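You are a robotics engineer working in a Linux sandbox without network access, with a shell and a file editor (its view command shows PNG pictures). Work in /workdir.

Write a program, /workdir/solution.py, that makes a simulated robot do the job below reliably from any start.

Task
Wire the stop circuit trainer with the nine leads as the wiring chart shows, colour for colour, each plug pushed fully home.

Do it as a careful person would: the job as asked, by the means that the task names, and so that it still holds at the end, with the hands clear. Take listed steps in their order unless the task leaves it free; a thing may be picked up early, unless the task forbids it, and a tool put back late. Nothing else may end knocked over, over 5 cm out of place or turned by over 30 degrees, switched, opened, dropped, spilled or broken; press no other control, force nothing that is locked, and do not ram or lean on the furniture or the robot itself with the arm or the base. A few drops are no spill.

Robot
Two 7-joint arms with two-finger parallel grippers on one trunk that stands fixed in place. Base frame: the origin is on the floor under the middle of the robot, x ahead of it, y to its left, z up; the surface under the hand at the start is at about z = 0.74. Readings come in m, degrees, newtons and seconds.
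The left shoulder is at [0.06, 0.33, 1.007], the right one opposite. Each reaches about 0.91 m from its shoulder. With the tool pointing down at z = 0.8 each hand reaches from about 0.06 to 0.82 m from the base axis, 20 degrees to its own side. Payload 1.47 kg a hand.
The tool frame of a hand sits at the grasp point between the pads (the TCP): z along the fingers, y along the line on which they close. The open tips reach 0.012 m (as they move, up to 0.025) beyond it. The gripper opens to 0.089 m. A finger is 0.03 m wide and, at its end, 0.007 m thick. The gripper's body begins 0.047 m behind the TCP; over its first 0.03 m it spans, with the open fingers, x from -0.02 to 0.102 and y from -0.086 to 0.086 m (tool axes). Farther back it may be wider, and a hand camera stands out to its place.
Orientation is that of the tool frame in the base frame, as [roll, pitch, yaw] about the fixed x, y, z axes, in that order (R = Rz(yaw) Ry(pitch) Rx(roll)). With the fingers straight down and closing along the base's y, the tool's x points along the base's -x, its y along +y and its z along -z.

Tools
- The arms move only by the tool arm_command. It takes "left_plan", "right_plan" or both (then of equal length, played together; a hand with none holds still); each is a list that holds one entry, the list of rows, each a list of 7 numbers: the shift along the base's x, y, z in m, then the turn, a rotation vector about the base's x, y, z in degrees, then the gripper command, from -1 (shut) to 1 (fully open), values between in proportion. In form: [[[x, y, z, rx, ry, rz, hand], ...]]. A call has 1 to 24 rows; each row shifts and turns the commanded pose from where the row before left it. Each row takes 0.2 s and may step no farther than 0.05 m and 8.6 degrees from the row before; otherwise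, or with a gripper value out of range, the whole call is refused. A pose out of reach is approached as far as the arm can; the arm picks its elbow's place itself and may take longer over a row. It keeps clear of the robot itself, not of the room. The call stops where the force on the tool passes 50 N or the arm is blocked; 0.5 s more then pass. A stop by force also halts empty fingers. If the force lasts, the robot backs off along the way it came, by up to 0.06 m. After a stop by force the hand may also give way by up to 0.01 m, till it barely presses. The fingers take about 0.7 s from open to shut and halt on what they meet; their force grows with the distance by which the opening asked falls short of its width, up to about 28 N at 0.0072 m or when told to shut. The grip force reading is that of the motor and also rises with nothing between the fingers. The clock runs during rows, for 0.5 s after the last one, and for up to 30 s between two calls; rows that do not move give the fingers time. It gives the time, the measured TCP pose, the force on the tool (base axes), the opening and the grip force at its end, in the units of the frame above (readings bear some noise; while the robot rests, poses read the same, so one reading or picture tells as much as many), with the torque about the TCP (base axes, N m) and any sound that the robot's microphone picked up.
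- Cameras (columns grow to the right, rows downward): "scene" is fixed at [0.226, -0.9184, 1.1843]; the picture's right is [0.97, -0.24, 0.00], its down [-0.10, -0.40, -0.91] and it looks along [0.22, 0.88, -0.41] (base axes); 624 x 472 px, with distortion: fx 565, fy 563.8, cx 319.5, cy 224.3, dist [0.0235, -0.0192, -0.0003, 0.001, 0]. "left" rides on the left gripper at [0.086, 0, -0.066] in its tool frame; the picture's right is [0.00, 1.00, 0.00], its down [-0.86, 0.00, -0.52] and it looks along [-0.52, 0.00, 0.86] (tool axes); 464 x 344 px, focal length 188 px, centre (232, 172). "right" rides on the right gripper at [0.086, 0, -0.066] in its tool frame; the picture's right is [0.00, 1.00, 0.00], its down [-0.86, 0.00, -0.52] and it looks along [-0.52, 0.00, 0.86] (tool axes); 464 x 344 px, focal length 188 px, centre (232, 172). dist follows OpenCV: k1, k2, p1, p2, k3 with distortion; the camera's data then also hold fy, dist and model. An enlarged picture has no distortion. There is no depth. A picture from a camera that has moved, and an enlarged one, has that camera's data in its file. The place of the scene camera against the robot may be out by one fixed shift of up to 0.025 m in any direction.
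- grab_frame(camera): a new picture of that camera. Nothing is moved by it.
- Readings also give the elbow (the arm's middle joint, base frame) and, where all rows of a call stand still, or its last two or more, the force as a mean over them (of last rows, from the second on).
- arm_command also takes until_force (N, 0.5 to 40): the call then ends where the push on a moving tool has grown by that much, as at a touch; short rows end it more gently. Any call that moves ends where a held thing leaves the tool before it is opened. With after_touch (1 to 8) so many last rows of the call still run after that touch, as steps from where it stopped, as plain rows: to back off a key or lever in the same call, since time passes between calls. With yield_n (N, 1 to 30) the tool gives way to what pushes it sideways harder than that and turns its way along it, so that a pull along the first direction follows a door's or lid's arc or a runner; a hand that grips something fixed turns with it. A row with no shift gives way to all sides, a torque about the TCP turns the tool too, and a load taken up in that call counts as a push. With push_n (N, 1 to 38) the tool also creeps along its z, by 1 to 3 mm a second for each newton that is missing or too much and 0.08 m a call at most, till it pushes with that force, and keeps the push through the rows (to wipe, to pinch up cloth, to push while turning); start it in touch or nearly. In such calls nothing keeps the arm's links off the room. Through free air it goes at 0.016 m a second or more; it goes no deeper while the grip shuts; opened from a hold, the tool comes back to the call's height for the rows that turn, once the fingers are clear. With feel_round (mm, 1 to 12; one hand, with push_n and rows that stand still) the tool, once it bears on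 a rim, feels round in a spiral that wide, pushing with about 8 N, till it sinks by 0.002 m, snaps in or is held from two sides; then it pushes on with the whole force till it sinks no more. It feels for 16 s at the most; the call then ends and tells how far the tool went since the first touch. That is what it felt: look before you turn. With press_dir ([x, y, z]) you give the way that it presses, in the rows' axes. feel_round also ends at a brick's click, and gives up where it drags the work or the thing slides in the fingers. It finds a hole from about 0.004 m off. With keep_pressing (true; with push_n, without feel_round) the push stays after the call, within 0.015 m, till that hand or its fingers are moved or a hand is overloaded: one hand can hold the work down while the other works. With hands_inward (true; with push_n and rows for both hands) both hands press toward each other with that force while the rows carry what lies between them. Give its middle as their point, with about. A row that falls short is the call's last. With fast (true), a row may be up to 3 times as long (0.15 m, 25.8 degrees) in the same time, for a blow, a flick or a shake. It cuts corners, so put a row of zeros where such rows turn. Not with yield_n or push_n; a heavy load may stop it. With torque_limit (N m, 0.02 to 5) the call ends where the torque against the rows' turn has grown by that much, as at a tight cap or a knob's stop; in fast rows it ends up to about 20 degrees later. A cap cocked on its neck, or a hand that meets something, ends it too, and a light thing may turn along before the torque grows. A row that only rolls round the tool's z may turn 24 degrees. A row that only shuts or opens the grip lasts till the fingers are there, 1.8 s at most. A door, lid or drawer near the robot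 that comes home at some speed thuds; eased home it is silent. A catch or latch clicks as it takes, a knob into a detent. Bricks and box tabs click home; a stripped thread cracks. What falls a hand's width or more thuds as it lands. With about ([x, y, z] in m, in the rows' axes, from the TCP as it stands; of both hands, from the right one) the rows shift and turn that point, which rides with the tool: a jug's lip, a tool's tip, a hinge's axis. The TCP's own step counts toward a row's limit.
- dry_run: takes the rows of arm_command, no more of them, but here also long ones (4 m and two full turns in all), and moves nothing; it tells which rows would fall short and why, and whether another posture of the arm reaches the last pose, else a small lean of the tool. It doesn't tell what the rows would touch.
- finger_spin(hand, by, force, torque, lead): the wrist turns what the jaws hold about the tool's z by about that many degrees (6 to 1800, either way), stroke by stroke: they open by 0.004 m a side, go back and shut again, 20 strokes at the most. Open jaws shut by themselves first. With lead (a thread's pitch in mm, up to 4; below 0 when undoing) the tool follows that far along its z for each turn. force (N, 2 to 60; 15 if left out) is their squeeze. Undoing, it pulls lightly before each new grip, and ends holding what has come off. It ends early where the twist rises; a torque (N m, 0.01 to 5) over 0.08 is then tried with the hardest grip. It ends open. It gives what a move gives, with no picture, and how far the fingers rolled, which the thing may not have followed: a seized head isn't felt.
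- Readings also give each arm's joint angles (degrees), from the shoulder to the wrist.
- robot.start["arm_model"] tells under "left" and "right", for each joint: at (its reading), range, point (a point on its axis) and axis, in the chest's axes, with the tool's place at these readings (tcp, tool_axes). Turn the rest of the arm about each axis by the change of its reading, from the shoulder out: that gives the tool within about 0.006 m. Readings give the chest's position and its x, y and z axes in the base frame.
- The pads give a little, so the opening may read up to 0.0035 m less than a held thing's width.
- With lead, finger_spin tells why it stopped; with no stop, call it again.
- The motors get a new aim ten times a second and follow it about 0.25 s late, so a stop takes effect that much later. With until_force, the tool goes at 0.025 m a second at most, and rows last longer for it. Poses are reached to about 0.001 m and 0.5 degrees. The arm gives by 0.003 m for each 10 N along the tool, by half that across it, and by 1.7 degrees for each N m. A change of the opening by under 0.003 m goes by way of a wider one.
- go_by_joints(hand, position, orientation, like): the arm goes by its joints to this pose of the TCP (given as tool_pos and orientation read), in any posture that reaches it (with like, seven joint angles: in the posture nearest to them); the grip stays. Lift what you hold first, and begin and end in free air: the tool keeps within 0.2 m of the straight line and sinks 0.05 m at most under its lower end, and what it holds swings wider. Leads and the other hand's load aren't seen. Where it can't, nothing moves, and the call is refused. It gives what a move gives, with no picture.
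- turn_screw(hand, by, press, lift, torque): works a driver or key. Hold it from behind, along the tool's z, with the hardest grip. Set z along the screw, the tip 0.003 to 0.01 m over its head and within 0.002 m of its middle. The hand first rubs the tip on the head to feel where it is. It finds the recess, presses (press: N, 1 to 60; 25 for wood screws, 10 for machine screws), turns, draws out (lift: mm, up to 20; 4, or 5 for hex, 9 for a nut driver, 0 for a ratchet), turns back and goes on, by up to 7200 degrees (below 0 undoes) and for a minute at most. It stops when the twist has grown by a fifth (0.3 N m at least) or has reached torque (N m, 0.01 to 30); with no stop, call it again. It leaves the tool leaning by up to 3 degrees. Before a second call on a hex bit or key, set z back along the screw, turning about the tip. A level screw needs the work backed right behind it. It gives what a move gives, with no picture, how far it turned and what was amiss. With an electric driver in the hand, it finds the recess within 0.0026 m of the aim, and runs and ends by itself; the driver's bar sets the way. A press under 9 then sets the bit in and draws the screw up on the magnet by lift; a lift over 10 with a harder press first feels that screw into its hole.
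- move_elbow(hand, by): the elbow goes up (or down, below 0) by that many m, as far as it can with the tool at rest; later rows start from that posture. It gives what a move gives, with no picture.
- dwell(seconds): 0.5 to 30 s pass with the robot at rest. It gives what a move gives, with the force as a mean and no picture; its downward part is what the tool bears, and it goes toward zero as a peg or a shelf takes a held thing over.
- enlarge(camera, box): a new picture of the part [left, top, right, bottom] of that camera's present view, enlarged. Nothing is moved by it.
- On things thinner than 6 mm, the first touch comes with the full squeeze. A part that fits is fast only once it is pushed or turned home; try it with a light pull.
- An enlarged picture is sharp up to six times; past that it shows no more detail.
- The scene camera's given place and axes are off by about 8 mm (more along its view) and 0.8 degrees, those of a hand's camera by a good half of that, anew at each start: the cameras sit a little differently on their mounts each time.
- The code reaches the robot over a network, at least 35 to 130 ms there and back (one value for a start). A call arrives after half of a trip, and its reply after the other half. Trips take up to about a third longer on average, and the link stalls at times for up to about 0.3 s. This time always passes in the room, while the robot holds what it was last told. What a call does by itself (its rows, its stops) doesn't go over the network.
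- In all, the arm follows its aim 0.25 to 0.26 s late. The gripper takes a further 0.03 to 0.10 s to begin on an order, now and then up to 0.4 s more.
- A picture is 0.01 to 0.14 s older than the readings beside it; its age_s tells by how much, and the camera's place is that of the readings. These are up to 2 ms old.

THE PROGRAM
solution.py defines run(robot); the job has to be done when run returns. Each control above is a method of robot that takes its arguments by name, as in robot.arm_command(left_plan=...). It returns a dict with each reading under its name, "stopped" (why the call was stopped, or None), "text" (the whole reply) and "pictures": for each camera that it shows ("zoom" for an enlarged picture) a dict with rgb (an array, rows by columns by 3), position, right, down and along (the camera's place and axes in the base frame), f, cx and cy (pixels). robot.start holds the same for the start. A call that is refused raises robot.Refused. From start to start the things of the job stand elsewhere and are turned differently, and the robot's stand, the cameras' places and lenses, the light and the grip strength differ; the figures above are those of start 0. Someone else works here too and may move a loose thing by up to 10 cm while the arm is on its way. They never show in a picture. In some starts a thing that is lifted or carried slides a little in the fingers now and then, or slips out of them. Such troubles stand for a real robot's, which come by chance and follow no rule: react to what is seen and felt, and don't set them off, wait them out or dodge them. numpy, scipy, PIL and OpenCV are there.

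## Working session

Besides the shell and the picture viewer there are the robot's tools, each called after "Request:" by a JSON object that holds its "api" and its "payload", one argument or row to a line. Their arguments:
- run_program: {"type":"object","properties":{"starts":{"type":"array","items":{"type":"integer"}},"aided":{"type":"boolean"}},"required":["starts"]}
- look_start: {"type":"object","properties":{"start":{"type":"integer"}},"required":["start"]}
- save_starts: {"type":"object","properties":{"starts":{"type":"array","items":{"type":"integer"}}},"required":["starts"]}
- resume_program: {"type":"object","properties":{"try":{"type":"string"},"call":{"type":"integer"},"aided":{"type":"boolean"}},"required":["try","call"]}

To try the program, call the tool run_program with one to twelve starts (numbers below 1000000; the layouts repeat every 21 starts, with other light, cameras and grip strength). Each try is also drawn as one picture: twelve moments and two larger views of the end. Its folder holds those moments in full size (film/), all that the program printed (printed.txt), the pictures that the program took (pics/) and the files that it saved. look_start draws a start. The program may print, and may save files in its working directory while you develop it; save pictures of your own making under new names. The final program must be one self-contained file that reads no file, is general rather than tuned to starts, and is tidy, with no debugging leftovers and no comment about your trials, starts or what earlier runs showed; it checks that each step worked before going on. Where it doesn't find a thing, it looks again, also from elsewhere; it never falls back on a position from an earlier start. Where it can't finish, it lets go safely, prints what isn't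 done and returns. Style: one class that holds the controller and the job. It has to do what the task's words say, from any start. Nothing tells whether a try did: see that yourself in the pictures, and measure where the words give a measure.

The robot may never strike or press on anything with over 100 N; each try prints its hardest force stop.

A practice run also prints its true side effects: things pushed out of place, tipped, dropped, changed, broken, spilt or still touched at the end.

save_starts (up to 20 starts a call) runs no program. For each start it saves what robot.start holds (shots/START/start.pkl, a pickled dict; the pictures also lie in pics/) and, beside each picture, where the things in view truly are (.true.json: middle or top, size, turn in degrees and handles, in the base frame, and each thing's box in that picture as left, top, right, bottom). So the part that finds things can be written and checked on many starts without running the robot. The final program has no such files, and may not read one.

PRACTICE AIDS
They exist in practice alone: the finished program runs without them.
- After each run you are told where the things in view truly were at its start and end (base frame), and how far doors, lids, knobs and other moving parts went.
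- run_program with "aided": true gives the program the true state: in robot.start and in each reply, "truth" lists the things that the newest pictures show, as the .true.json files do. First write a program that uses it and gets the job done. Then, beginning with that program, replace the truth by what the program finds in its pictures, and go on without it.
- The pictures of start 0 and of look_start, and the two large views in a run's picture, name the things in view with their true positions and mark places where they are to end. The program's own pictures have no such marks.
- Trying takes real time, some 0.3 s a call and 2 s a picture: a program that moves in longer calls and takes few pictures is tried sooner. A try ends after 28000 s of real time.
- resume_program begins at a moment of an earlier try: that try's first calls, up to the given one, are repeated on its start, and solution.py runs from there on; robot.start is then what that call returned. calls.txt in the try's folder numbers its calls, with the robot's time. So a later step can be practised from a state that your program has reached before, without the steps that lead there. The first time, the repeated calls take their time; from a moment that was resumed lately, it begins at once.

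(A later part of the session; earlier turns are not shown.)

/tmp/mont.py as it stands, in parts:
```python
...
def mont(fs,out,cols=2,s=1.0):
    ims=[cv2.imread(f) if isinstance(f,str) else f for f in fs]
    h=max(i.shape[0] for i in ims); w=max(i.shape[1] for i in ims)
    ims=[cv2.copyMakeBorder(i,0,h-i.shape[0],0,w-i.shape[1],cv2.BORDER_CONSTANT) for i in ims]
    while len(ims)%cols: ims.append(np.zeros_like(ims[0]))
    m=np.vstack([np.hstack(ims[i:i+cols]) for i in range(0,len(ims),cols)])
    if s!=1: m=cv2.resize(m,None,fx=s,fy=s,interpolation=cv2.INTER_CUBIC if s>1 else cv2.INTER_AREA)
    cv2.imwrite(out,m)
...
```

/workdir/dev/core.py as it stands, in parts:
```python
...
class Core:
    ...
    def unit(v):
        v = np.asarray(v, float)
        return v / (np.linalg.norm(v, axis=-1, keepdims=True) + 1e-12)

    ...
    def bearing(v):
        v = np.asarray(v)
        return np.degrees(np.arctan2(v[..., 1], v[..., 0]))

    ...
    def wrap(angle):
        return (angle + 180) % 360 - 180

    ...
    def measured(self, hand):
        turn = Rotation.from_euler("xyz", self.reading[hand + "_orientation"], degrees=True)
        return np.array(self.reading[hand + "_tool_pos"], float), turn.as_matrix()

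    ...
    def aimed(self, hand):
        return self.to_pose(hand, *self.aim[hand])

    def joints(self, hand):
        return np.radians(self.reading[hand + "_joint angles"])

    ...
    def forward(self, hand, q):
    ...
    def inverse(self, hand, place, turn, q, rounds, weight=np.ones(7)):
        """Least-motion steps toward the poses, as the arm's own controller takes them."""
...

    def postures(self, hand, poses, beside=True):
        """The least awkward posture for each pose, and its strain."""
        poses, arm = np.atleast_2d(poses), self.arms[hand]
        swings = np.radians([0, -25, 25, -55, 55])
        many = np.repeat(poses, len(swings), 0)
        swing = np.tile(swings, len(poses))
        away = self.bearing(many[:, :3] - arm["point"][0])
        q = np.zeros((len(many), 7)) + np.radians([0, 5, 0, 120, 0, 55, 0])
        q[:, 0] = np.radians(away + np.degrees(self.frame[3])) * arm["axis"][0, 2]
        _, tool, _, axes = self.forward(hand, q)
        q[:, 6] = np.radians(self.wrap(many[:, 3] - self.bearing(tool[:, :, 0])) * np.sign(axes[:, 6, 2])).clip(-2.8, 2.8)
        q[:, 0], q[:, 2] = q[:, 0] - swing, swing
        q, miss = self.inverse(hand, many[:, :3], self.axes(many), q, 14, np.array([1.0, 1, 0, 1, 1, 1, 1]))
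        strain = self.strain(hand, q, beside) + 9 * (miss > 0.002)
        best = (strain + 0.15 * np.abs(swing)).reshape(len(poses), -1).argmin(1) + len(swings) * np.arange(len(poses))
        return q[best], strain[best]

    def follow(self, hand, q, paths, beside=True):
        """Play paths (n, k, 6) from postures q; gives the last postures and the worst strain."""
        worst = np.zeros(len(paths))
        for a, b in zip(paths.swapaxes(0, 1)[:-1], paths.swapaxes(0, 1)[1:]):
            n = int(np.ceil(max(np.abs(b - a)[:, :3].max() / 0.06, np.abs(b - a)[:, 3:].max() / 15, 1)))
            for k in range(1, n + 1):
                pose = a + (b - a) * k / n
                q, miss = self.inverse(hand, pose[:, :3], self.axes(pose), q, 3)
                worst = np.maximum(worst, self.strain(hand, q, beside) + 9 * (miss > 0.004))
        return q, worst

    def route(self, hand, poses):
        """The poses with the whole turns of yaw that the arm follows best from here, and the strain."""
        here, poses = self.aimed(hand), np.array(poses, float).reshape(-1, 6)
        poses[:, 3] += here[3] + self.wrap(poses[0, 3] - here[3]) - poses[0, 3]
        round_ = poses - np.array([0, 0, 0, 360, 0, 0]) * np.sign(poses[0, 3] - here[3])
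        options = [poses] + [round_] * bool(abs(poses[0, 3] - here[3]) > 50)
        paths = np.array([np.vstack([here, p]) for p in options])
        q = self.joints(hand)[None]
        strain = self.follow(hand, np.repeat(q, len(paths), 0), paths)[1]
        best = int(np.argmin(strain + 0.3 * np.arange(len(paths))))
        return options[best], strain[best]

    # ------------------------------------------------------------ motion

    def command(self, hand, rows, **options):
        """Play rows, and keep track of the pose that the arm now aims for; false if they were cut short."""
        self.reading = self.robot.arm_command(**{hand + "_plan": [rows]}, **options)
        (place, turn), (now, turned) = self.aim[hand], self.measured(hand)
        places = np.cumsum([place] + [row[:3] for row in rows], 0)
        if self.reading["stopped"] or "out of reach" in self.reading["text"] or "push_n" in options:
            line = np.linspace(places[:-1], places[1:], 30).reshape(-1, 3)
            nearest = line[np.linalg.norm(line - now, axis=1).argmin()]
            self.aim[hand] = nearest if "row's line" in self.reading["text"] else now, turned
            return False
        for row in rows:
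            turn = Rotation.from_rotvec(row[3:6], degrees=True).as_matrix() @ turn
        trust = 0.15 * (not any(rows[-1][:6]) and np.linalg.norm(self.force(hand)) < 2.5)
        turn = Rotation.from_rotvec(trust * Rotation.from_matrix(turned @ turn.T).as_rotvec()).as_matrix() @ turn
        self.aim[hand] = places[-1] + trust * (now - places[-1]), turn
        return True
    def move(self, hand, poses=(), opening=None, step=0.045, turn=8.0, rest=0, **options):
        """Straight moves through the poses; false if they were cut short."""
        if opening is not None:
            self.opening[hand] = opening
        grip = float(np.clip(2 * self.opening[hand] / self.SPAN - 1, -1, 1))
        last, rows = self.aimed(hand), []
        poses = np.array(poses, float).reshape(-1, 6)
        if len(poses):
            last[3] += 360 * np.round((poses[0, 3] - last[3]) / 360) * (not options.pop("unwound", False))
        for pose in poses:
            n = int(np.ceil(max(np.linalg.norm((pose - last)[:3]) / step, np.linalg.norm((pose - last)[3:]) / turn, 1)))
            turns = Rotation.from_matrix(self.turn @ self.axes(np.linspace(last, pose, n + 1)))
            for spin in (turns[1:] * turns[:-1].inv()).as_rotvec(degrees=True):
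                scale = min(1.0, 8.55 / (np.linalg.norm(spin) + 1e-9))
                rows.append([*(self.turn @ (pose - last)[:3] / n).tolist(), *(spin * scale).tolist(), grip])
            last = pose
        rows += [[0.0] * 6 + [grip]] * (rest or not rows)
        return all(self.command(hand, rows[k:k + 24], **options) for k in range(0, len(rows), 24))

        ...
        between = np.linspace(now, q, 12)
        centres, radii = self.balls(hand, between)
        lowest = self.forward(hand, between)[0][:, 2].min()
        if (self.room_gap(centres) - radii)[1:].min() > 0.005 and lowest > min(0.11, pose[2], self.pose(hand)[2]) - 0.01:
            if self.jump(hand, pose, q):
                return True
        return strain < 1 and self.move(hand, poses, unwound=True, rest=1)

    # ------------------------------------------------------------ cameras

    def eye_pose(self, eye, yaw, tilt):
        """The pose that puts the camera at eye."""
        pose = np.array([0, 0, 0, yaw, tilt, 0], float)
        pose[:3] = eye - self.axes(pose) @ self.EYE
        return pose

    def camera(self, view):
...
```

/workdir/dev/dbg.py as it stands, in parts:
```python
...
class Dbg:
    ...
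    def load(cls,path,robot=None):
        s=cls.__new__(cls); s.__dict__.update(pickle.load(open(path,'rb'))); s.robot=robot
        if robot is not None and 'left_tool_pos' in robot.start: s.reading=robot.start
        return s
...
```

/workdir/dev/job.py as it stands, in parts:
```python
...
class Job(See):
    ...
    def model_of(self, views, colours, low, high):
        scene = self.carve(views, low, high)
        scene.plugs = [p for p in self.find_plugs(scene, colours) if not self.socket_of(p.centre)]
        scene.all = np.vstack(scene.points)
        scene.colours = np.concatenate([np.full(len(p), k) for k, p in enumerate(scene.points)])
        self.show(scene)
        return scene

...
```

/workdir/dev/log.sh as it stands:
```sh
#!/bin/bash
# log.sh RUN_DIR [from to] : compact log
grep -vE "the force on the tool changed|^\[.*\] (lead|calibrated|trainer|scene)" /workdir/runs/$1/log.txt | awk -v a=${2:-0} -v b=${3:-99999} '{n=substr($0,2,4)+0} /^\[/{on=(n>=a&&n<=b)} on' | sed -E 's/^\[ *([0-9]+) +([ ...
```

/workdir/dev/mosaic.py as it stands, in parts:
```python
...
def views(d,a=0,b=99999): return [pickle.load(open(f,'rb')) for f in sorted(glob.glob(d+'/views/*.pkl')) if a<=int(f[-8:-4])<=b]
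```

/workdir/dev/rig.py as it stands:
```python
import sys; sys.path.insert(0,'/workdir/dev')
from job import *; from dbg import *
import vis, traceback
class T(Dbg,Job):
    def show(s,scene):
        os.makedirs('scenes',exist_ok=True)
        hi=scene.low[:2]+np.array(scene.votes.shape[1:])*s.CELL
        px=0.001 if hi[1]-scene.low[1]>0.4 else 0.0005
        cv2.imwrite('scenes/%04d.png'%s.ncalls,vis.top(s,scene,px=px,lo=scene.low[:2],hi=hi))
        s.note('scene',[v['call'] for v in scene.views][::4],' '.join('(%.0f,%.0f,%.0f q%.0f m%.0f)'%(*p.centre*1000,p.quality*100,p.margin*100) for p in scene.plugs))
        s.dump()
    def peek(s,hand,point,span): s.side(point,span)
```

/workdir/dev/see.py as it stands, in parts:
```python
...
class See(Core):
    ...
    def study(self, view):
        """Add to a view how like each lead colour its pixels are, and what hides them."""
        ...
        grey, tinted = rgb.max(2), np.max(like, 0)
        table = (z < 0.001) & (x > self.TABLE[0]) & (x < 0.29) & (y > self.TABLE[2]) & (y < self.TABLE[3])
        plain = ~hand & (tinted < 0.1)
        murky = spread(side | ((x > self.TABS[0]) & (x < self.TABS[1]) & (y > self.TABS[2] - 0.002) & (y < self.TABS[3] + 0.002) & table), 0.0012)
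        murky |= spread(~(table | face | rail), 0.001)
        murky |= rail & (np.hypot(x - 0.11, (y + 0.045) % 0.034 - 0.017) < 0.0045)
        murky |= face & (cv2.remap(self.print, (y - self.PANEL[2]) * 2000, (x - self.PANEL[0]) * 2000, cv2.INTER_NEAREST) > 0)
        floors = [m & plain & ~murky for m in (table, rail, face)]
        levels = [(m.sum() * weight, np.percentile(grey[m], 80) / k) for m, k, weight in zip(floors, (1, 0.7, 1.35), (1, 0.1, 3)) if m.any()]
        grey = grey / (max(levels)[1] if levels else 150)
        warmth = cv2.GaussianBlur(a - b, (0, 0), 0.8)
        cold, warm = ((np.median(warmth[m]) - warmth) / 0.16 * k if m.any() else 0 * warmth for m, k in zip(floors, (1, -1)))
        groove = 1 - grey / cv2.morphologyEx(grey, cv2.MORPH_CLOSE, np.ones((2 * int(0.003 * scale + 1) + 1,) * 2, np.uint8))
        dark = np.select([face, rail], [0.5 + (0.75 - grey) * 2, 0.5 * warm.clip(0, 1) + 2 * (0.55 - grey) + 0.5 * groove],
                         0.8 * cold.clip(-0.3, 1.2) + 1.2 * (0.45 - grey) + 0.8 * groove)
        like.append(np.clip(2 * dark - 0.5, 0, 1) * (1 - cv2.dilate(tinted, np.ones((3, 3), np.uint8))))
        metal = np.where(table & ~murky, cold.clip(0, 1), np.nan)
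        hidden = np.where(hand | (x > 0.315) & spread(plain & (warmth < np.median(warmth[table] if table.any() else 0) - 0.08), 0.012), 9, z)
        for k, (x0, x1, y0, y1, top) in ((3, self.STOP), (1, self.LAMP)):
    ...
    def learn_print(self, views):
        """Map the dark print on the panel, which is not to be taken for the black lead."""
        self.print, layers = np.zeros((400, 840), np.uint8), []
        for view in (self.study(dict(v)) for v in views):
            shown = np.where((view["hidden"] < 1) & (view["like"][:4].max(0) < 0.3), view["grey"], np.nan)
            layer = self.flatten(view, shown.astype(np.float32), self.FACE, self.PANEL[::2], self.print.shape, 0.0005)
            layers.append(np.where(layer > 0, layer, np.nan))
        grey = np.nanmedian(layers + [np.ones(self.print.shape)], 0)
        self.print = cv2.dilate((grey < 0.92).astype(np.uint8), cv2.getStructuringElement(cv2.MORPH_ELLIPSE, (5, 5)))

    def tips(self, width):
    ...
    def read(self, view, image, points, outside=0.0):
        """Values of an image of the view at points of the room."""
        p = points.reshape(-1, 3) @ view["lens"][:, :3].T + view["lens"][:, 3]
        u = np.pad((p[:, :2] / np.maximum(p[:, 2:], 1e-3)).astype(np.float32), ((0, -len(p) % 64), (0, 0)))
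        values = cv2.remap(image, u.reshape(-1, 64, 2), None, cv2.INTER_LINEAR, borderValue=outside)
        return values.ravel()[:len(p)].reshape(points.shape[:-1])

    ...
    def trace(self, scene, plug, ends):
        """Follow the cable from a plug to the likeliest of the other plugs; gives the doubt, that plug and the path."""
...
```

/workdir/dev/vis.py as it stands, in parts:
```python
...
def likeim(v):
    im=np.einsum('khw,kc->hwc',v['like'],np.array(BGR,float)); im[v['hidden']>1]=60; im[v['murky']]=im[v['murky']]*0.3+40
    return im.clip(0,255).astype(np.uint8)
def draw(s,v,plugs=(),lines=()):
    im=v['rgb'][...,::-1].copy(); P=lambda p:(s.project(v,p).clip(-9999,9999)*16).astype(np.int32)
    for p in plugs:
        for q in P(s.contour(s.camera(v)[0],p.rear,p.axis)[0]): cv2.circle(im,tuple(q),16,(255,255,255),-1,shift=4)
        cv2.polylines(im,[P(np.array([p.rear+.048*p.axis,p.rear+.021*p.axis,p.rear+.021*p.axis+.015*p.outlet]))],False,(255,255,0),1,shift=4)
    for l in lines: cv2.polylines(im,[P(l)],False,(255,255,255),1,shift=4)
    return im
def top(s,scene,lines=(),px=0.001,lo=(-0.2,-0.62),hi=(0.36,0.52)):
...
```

View /workdir/pics/a.png

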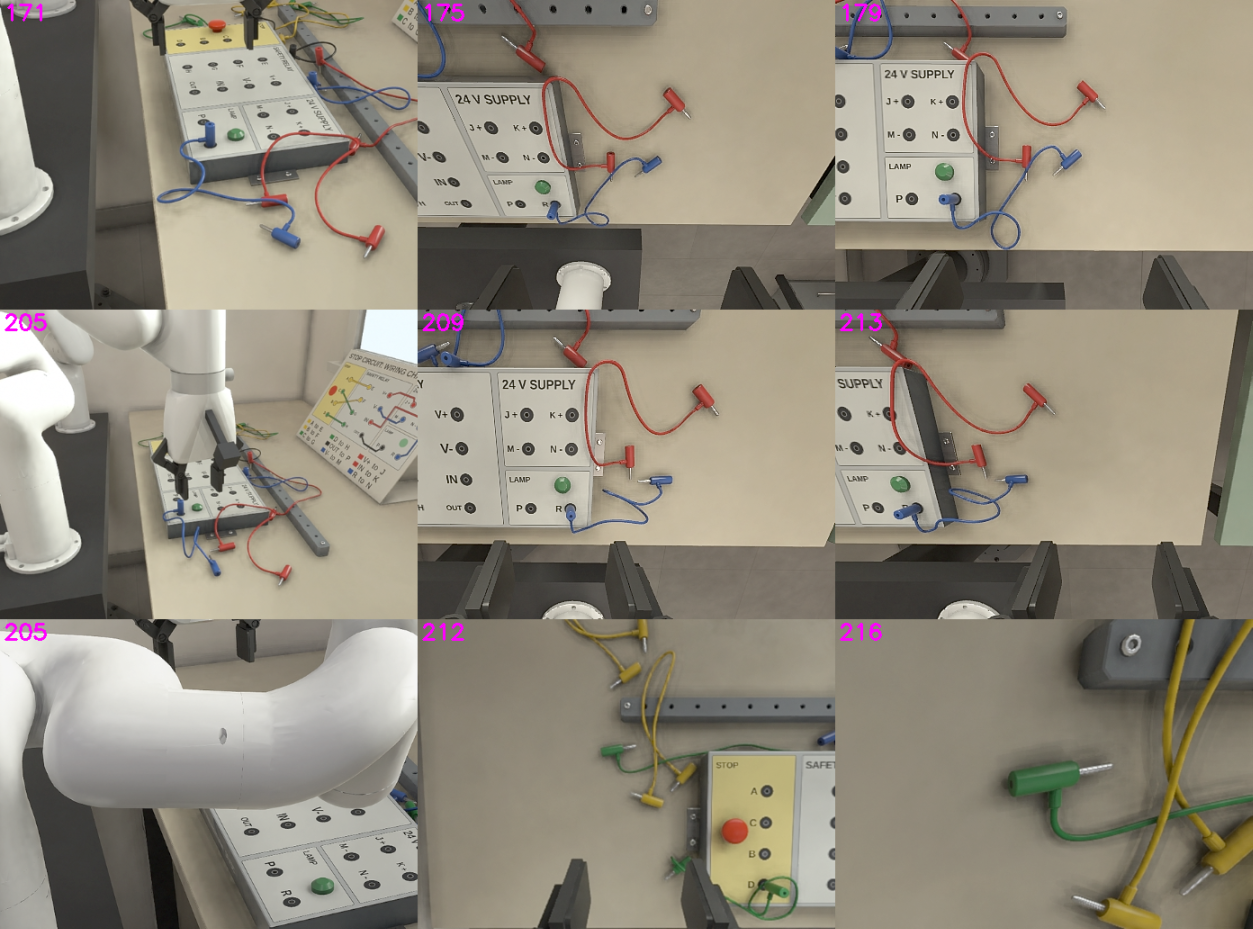

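```bash
cd /workdir; dev/log.sh 024_start2 165 260 200 | head -60
```

```text
167 refined <green plug D right [-77 320 6] c1.5+0.0>
173 descended [0.0007 0.0003 -0.0011 0.0026 0. -0.1 ] [0.4001 0.3999 0.2 ] False
174 closed 0.0121
176 hold [-0.3 -0.2 21.4] angle [-89.6 -0.2] tip [-48.3 -0.4 21.8] 0.64 True
176 lift 0.0 [-0.12 0.26 0.54 65.17 30. 0. ]
180 spot [-0.11 0.22 0. ] True 0.0121
181 station 1 (place=([-0.11 , 0.165, 0. ]), yaw=90, cost=(1.0547))
184 pivoted True [-0.5993 2.5002 0.5 ] 0.0121
187 yaw 0
189 hold [-11.5 0.5 13.2] angle [0.1 -0.7] tip [-11.4 -0.1 61.2] 0.59 True
191 touch [0.0001 -0.0006 -0.0009] [0.0999 -0.2 0.7 ]
191 hold [-10.7 0.5 12.4] angle [-0.1 -0.7] tip [-10.8 -0.1 60.4] 0.59 True
193 cmd right 24 [-0.113 0.0813 0.0987 -78.8165 -0.2 -0.1 ] w 0.0127 F [0.7 0.7 0.7] ['right hand out of reach, approached as far as the arm can: row 23 (row 23: joint 7 at its end (1 is at the should
195 trimmed [-0.0001 -0.0001 0.0017]
196 entered [0. 0.0004 -0.0058] [1.1005 1.5997 2.3 ]
197 pushed [0.0011 -0.0045 -0.0106] [-1.8994 2.2005 8.9 ]
200 cmd right 1 [-0.1207 0.0818 0.1116 -77.1165 0.6 -1. ] w 0.0205 F [-0.2 0. 0.3] ['right hand out of reach, approached as far as the arm can: row 1 (row 1: joint 7 at its end (1 is at the shoulder);
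202 proud D -1
205 RESULT plug D False
205 ===== []
209 jump refused it found no way there; nothing moved
212 choices <green plug D left [58 288 5] c0.9+6.4> <green cable147 D left [-103 187 46] c5.5+7.3> <green cable37 D left [31 265 4] c9.9+12.4> <green cable190 D left [31 261 4] c14.3+21.0> <green cabl
220 refined <green plug D left [59 288 6] c0.4+0.0>
226 descended [-0. 0.0001 0.0007 -0.1687 -0. -0.3 ] [0.3999 -0.2001 0. ] False
227 closed 0.0121
229 hold [-0.5 0.4 22.6] angle [-84.7 -0.1] tip [-48.3 0.3 27.1] 0.64 True
229 lift 0.1532 [0.06 0.3 0.54 -9.49 0. 0. ]
233 spot [-0.07 0.32 0. ] True 0.0118
233 no swing [-0.0701 0.3201 0.3995 -10.3118 0. 0.015 ] [18. -31. -5. 117. -3. 94. 3.]
233 station None False
233 put down 0.0118
240 RESULT plug D False
240 ===== []
246 jump refused it found no way there; nothing moved
248 choices <green cable67 D left [-102 186 47] c3.0+6.4> <green cable27 D right [-134 368 20] c7.1+6.0> <green cable87 D right [-147 365 2] c9.5+6.0> <green cable137 D right [-96 354 45] c8.3+8.1> <g
250 jump refused it found no way there; nothing moved
251 jump refused it found no way there; nothing moved
254 refined <green cable197 D left [-101 195 49] c13.1+0.0>
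255 refined None
255 refined None
255 refined None
```

```bash
cd /workdir/dev; cat mosaic.py mont.py; ls ../runs/024_start0/*.pkl; cat > t_i.py <<'E'
# t_i.py RUN call : trace from tethers on stored survey
from rig import *
from mosaic import views
from mont import mont
class O(T):
    def note(s,*a): pass
    def show(s,sc): pass
ims=[]
for c in map(int,sys.argv[2:]):
    d='/workdir/runs/'+sys.argv[1]; s=O.load(d+'/state_%04d.pkl'%c); V=[v for v in views(d,c-6,c) if v['hand']!='scene']
    t=list(s.seated.values())[-1]
    sc=s.model_of(V,[t.colour],np.array([-1,-0.62]),np.array([0.2,-0.1]))
    r=s.trace(sc,t,sc.plugs); print(r[0],r[1] and r[1].centre,[(p.centre,p.quality) for p in sc.plugs]); L=[r[2]]
    for p in sc.plugs:
        r=s.trace(sc,p,[t]); print(' back',r[0],r[1] is t); L.append(r[2])
    print(sc.points[t.colour].max(0),sc.points[t.colour].min(0))
    ims+=[vis.draw(s,v,sc.plugs,L[:1]) for v in V]+[cv2.resize(vis.top(s,sc,L,0.001,(-0.24,-0.6),(0.104,-0.136)),(464,344))]*2
mont(ims,'/workdir/pics/a.png',3,0.9)
E
rm -f ../pics/a.png; python t_i.py 024_start0 179 213
```

```text
import sys,glob; sys.path.insert(0,'/workdir/dev')
from core import *; from dbg import *
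class T(Dbg,Core): pass
def mosaic(s,views,z=0.0,corner=(-0.25,-0.7),shape=(650,1300),pitch=0.001):
    best=np.full(shape,9.0); out=np.zeros(shape+(3,),np.uint8)
    X,Y=np.mgrid[:shape[0],:shape[1]]*pitch+np.array(corner)[:,None,None]
    for v in views:
        im=s.flatten(v,v['rgb'],z,corner,shape,pitch); c=s.camera(v)[0]; d=np.hypot(X-c[0],Y-c[1]); ok=(s.flatten(v,np.ones(v['rgb'].shape[:2],np.float32),z,corner,shape,pitch)>0.99)&(d<best)
        out[ok]=im[ok]; best[ok]=d[ok]
    return out[::-1,::-1,::-1]
def views(d,a=0,b=99999): return [pickle.load(open(f,'rb')) for f in sorted(glob.glob(d+'/views/*.pkl')) if a<=int(f[-8:-4])<=b]
import sys,cv2,numpy as np
def mont(fs,out,cols=2,s=1.0):
    ims=[cv2.imread(f) if isinstance(f,str) else f for f in fs]
    h=max(i.shape[0] for i in ims); w=max(i.shape[1] for i in ims)
    ims=[cv2.copyMakeBorder(i,0,h-i.shape[0],0,w-i.shape[1],cv2.BORDER_CONSTANT) for i in ims]
    while len(ims)%cols: ims.append(np.zeros_like(ims[0]))
    m=np.vstack([np.hstack(ims[i:i+cols]) for i in range(0,len(ims),cols)])
    if s!=1: m=cv2.resize(m,None,fx=s,fy=s,interpolation=cv2.INTER_CUBIC if s>1 else cv2.INTER_AREA)
    cv2.imwrite(out,m)
if __name__=='__main__':
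    mont(sys.argv[4:],sys.argv[1],int(sys.argv[2]),float(sys.argv[3]))
../runs/024_start0/end.pkl
../runs/024_start0/state_0057.pkl
../runs/024_start0/state_0065.pkl
../runs/024_start0/state_0121.pkl
../runs/024_start0/state_0129.pkl
../runs/024_start0/state_0179.pkl
../runs/024_start0/state_0187.pkl
../runs/024_start0/state_0213.pkl
../runs/024_start0/state_0221.pkl
66.58977047877812 None [(array([-0.0657, -0.3728,  0.0058]), np.float64(0.6568627450980392)), (array([-0.0609, -0.3725,  0.0143]), np.float64(0.5636363636363636)), (array([-0.0641, -0.3598,  0.0092]), np.float64(0.43859649122807015))]
 back 16.692971556072955 True
 back 14.230988510570926 True
 back 81.20082331340299 False
[ 0.114  -0.102   0.1095] [-0.192  -0.388   0.0015]
68.79855668624737 None [(array([-0.0858, -0.3549,  0.0027]), np.float64(0.5975609756097561))]
 back 27.68130007454868 True
[ 0.104  -0.102   0.0955] [-0.162  -0.372   0.0015]
```

View /workdir/pics/a.png

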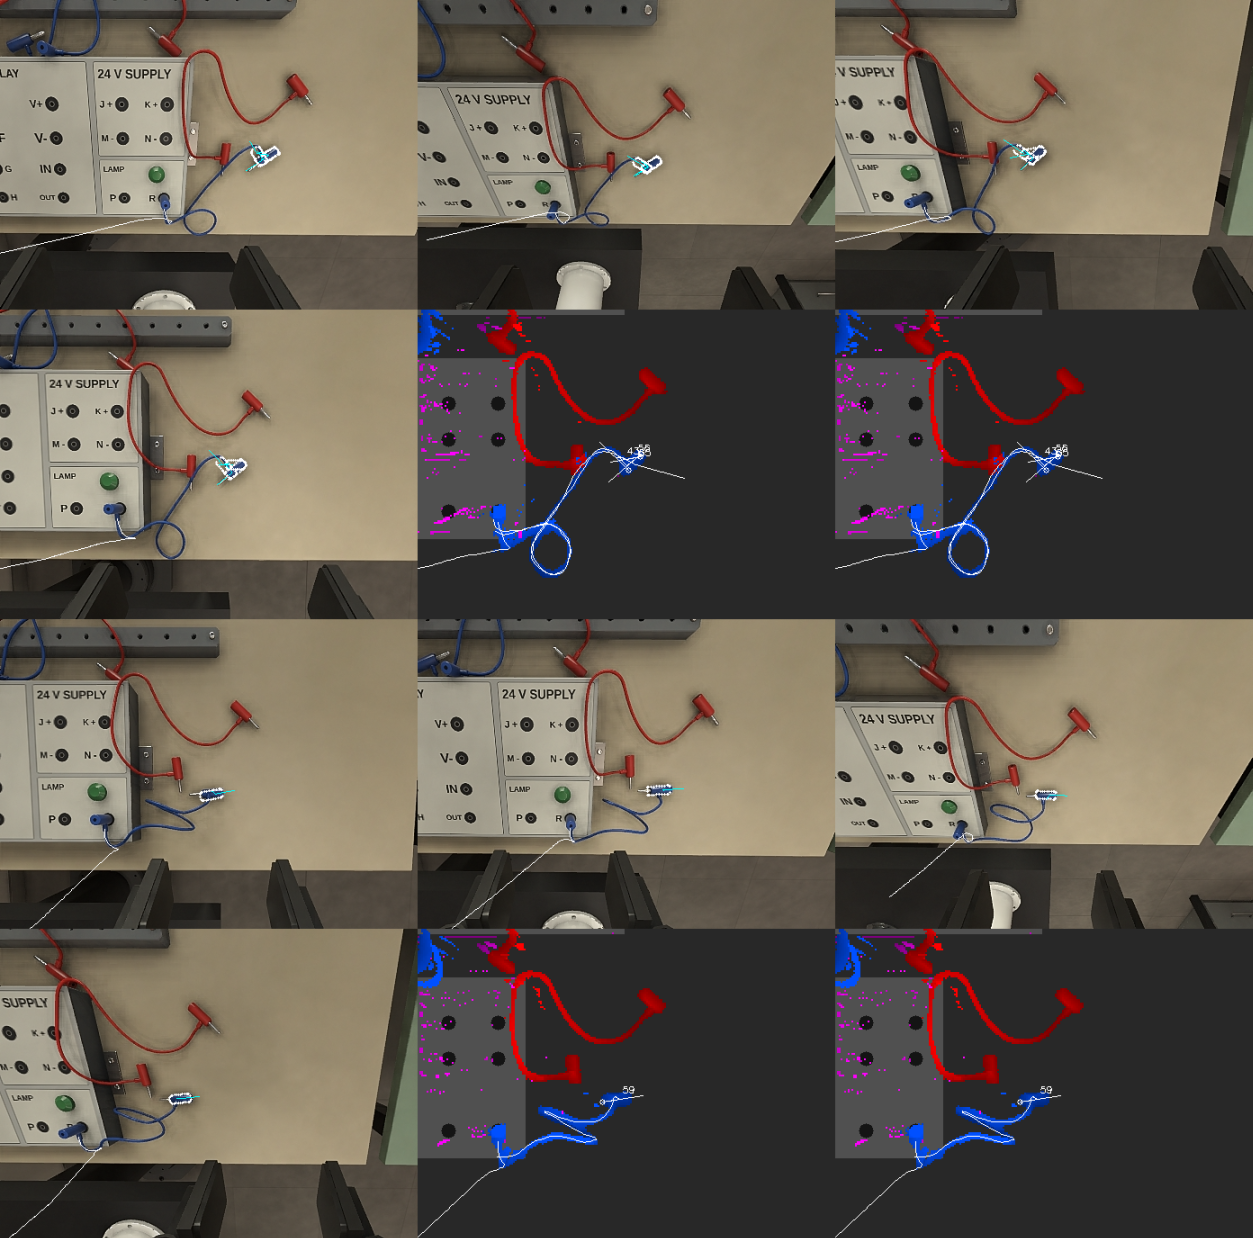

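```bash
cd /workdir/dev; cat > t_j.py <<'E'
from rig import *
from mosaic import views
from mont import mont
d='/workdir/runs/'+sys.argv[1]; c=int(sys.argv[2]); s=T.load(d+'/state_%04d.pkl'%c); V=[s.study(v) for v in views(d,c-6,c) if v['hand']!='scene']
ims=[]
for v in V[:2]: ims+=[v['rgb'][...,::-1],vis.likeim(v),cv2.cvtColor((v['grey']*150).clip(0,255).astype(np.uint8),8)]
ims.append(cv2.resize(cv2.cvtColor(s.print[::-1,::-1]*255,8),(464,221)))
mont(ims,'/workdir/pics/a.png',3,0.9)
E
rm -f ../pics/a.png; python t_j.py 024_start0 179
```

```text
(no output)
```

View /workdir/pics/a.png

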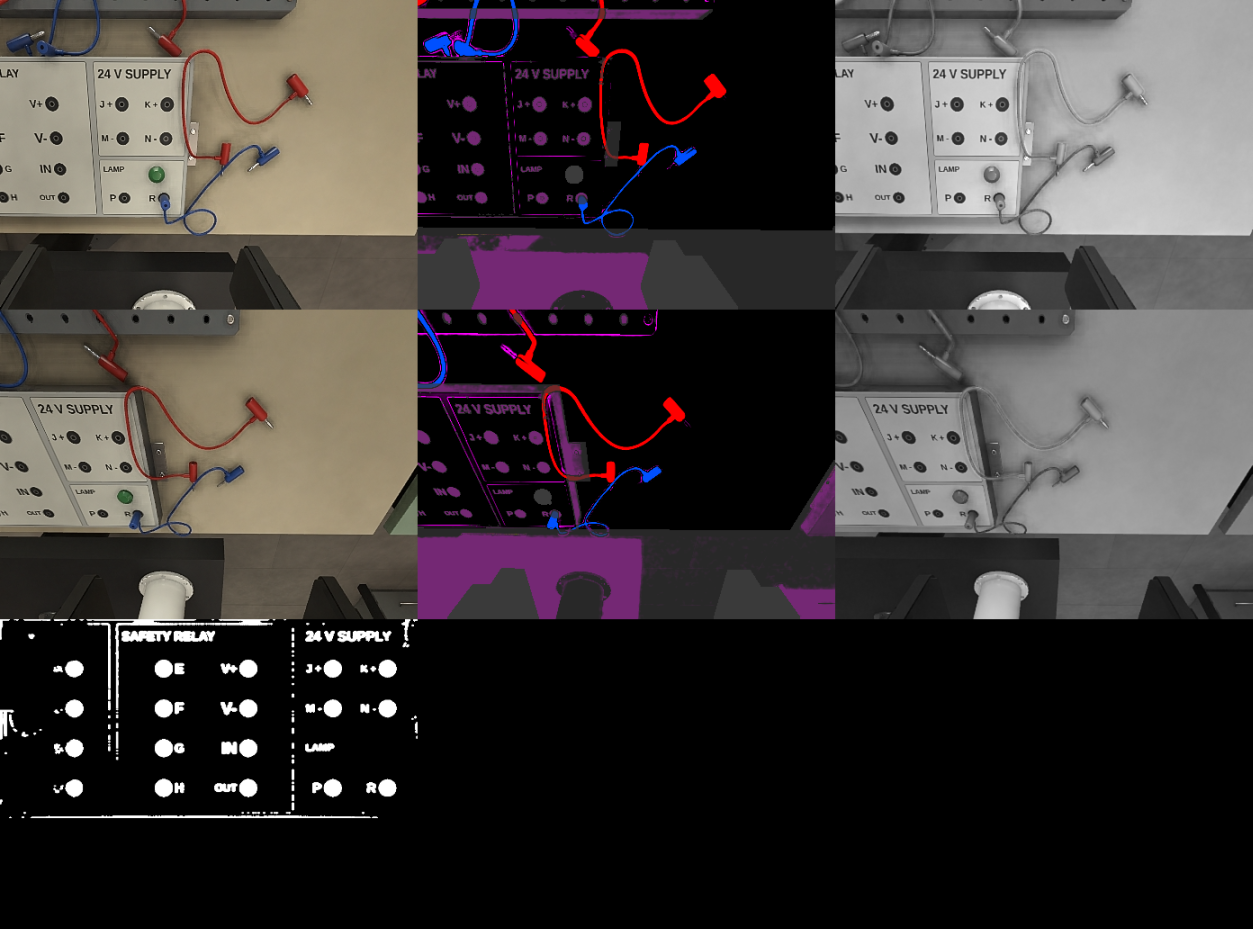

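```bash
cd /workdir/dev; mkdir -p old; cp core.py see.py job.py old/; python - <<'E'
import re
s=open('see.py').read()
s=s.replace('''        levels = [(m.sum() * weight, np.percentile(grey[m], 80) / k) for m, k, weight in zip(floors, (1, 0.7, 1.35), (1, 0.1, 3)) if m.any()]
        grey = grey / (max(levels)[1] if levels else 150)
''','''        levels = [(m.sum() * weight, np.percentile(grey[m], 80) / k if m.any() else 150)
                  for m, k, weight in zip(floors, (1, 0.7, 1.35), (1, 0.1, 1))]
        on_table, _, on_face = (np.float32(level if count > 2000 else max(levels)[1]) for count, level in levels)
        grey = grey / np.where(face, on_face, on_table)
''')
s=s.replace('''            shown = np.where((view["hidden"] < 1) & (view["like"][:4].max(0) < 0.3), view["grey"], np.nan)''','''            shown = np.where((view["hidden"] < 1) & (view["like"][1:4].max(0) < 0.3), view["grey"], np.nan)''')
s=s.replace('''        grey = np.nanmedian(layers + [np.ones(self.print.shape)], 0)
        self.print = cv2.dilate((grey < 0.92).astype(np.uint8), cv2.getStructuringElement(cv2.MORPH_ELLIPSE, (5, 5)))''','''        grey = np.nanmedian(layers + [np.ones(self.print.shape)], 0)
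        dark = grey < 0.8 * cv2.morphologyEx(grey, cv2.MORPH_CLOSE, np.ones((45, 45), np.uint8))
        self.print = cv2.dilate(dark.astype(np.uint8), cv2.getStructuringElement(cv2.MORPH_ELLIPSE, (5, 5)))''')
open('see.py','w').write(s)
E
sed -i 's/; V=\[s.study/; s.learn_print(views(d,0,32)); V=[s.study/' t_j.py; rm -f ../pics/a.png; python t_j.py 024_start0 179
```

```text
(no output)
```

View /workdir/pics/a.png

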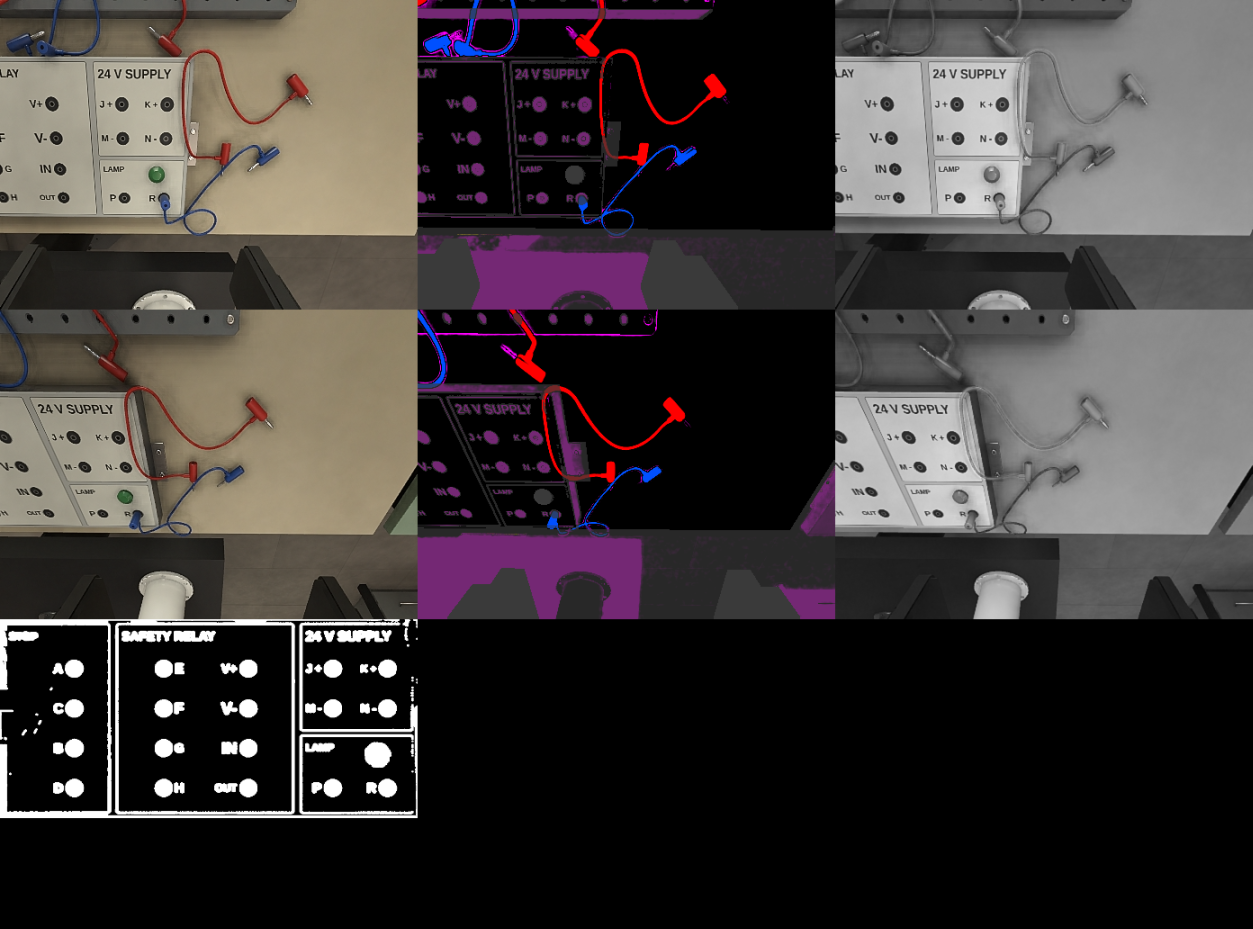

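```bash
cd /workdir/dev; python - <<'E'
s=open('core.py').read()
a=s.index('    def postures(self'); b=s.index('    # ------------------------------------------------------------ motion')
s=s[:a]+'''    def follow(self, hand, q, paths, beside=True):
        """Play paths (n, k, 6) from postures q; gives the last postures and the worst strain."""
        worst = np.zeros(len(paths))
        for a, b in zip(paths.swapaxes(0, 1)[:-1], paths.swapaxes(0, 1)[1:]):
            n = int(np.ceil(max(np.abs(b - a)[:, :3].max() / 0.06, np.abs(b - a)[:, 3:].max() / 15, 1)))
            for k in range(1, n + 1):
                pose = a + (b - a) * k / n
                q, miss = self.inverse(hand, pose[:, :3], self.axes(pose), q, 3)
                worst = np.maximum(worst, self.strain(hand, q, beside) + 9 * (miss > 0.004))
        return q, worst

    def plan(self, hand, paths, beside=True):
        """For each path (n, k, 6) the posture to begin it in that is least awkward all along, and its strain."""
        arm, swings = self.arms[hand], np.radians([0, -25, 25, -55, 55])
        many, swing = np.repeat(paths, len(swings), 0), np.tile(swings, len(paths))
        first = many[:, 0]
        q = np.zeros((len(many), 7)) + np.radians([0, 5, 0, 120, 0, 55, 0])
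        q[:, 0] = (np.radians(self.bearing(first[:, :3] - arm["point"][0])) + self.frame[3]) * arm["axis"][0, 2]
        _, tool, _, axes = self.forward(hand, q)
        q[:, 6] = np.radians(self.wrap(first[:, 3] - self.bearing(tool[:, :, 0])) * np.sign(axes[:, 6, 2])).clip(-2.8, 2.8)
        q[:, 0], q[:, 2] = q[:, 0] - swing, swing
        q, miss = self.inverse(hand, first[:, :3], self.axes(first), q, 14, np.array([1.0, 1, 0, 1, 1, 1, 1]))
        strain = np.maximum(self.strain(hand, q, beside) + 9 * (miss > 0.002), self.follow(hand, q, many, beside)[1])
        best = (strain + 0.15 * np.abs(swing)).reshape(len(paths), -1).argmin(1) + len(swings) * np.arange(len(paths))
        return q[best], strain[best]

    def postures(self, hand, poses, beside=True):
        return self.plan(hand, np.array(poses, float).reshape(-1, 1, 6), beside)

    def unwound(self, hand, poses):
        """The present aim and the poses, each with its yaw taken the short way from the one before."""
        path = np.vstack([self.aimed(hand), np.reshape(poses, (-1, 6))])
        path[:, 3] = np.unwrap(path[:, 3], period=360)
        return path

    def foresee(self, hand, poses):
        """The posture in which straight moves through the poses would end, and whether they are safe."""
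        now = self.joints(hand)[None]
        (q,), (strain,) = self.follow(hand, now, self.unwound(hand, poses)[None])
        return q, strain < max(1, self.strain(hand, now)[0] + 0.1)

'''+s[b:]
a=s.index('        last, rows = self.aimed(hand), []'); b=s.index('    # ------------------------------------------------------------ cameras')
s=s[:a]+'''        path, rows = self.unwound(hand, poses), []
        for last, pose in zip(path, path[1:]):
            n = int(np.ceil(max(np.linalg.norm((pose - last)[:3]) / step, np.linalg.norm((pose - last)[3:]) / turn, 1)))
            turns = Rotation.from_matrix(self.turn @ self.axes(np.linspace(last, pose, n + 1)))
            for spin in (turns[1:] * turns[:-1].inv()).as_rotvec(degrees=True):
                scale = min(1.0, 8.55 / (np.linalg.norm(spin) + 1e-9))
                rows.append([*(self.turn @ (pose - last)[:3] / n).tolist(), *(spin * scale).tolist(), grip])
        rows += [[0.0] * 6 + [grip]] * (rest or not rows)
        return all(self.command(hand, rows[k:k + 24], **options) for k in range(0, len(rows), 24))

    def travel(self, hand, poses, **options):
        """A move that is checked against the arm's limits and the room first."""
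        return self.foresee(hand, poses)[1] and self.move(hand, poses, **options)

    def jump(self, hand, q):
        """Go by the joints to a posture."""
        (place,), (turn,), _, _ = self.forward(hand, q[None])
        place, turn = self.turn @ place + self.origin - self.bias[hand], self.turn @ turn
        try:
            self.reading = self.robot.go_by_joints(
                hand=hand, position=place.tolist(), like=np.degrees(q).tolist(),
                orientation=Rotation.from_matrix(turn).as_euler("xyz", degrees=True).tolist())
        except self.robot.Refused as refusal:
            self.note("jump refused", refusal, np.degrees([self.joints(hand), q]).round())
            return False
        stopped = self.reading["stopped"]
        self.aim[hand] = self.measured(hand) if stopped else (place, turn)
        return not stopped

    def glide(self, hand, q, sag):
        """Go by the joints to a posture in legs that keep the tool within sag of a straight line."""
        between = np.linspace(self.joints(hand), q, 13)
        places, turns, _, _ = self.forward(hand, between)
        line = np.linspace(places[0], places[-1], 13)
        between = self.inverse(hand, line, turns, between, 8)[0]
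        for legs in (1, 2, 3, 4, 6):
            stops = between[::12 // legs]
            way = np.linspace(stops[:-1], stops[1:], 12 // legs, endpoint=False).swapaxes(0, 1).reshape(-1, 7)
            off, strain = self.forward(hand, way)[0] - line[:-1], self.strain(hand, way)
            if np.abs(off).max() < sag and off[:, 2].min() > -0.02 and strain.max() < max(1.2, strain[0] + 0.1):
                if all(self.jump(hand, stop) for stop in stops[1:]):
                    return True
                if self.reading["stopped"] or np.abs(self.joints(hand) - stops[0]).max() > 0.1:
                    break
        return False

    def reach(self, hand, pose, q=None, sag=0.12, step=0.045):
        """Bring the hand through free air to a pose, in a good posture."""
        if q is None:
            (q,), (strain,) = self.postures(hand, pose)
            if strain >= 1:
                return False
        end, safe = self.foresee(hand, pose)
        if not safe or np.abs(end - q).max() > 0.3:
            if not self.glide(hand, q, sag):
                middle = self.forward(hand, (self.joints(hand) + q)[None] / 2)
                shoulder = self.arms[hand]["point"][0]
                away = self.unit((middle[0][0] - shoulder) * [1, 1, 0])
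                self.note("roundabout")
                (via,), (strain,) = self.postures(hand, np.r_[(shoulder + 0.42 * away)[:2], 0.32, self.bearing(middle[1][0, :, 0]), 0, 0])
                if sag > 0.1 and strain < 1 and self.glide(hand, via, sag):
                    self.glide(hand, q, sag)
        return self.travel(hand, pose, step=step, rest=1)

'''+s[b:]
open('core.py','w').write(s)
E
grep -n "unwound\|route\|jump" core.py job.py dbg.py | head -40
```

```text
core.py:196:    def unwound(self, hand, poses):
core.py:205:        (q,), (strain,) = self.follow(hand, now, self.unwound(hand, poses)[None])
core.py:232:        path, rows = self.unwound(hand, poses), []
core.py:246:    def jump(self, hand, q):
core.py:255:            self.note("jump refused", refusal, np.degrees([self.joints(hand), q]).round())
core.py:272:                if all(self.jump(hand, stop) for stop in stops[1:]):
job.py:443:        return strain.min() < 1 and self.move(hand, path[1:3], until_force=5, unwound=True) and self.move(hand, path[3], step=0.02, rest=4)
job.py:456:                    return k if self.move(hand, way, step=0.02, unwound=True, **guard) else None
dbg.py:14:    def jump(self,hand,pose,q=None):
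dbg.py:15:        ok=super().jump(hand,pose,q); self.ncalls=getattr(self,'ncalls',0)+1
dbg.py:17:        if e or getattr(self,'verbose',0): self.note('  jump',hand,ok,self.pose(hand).round(3),np.degrees(self.joints(hand)).round(0),e or '')
```

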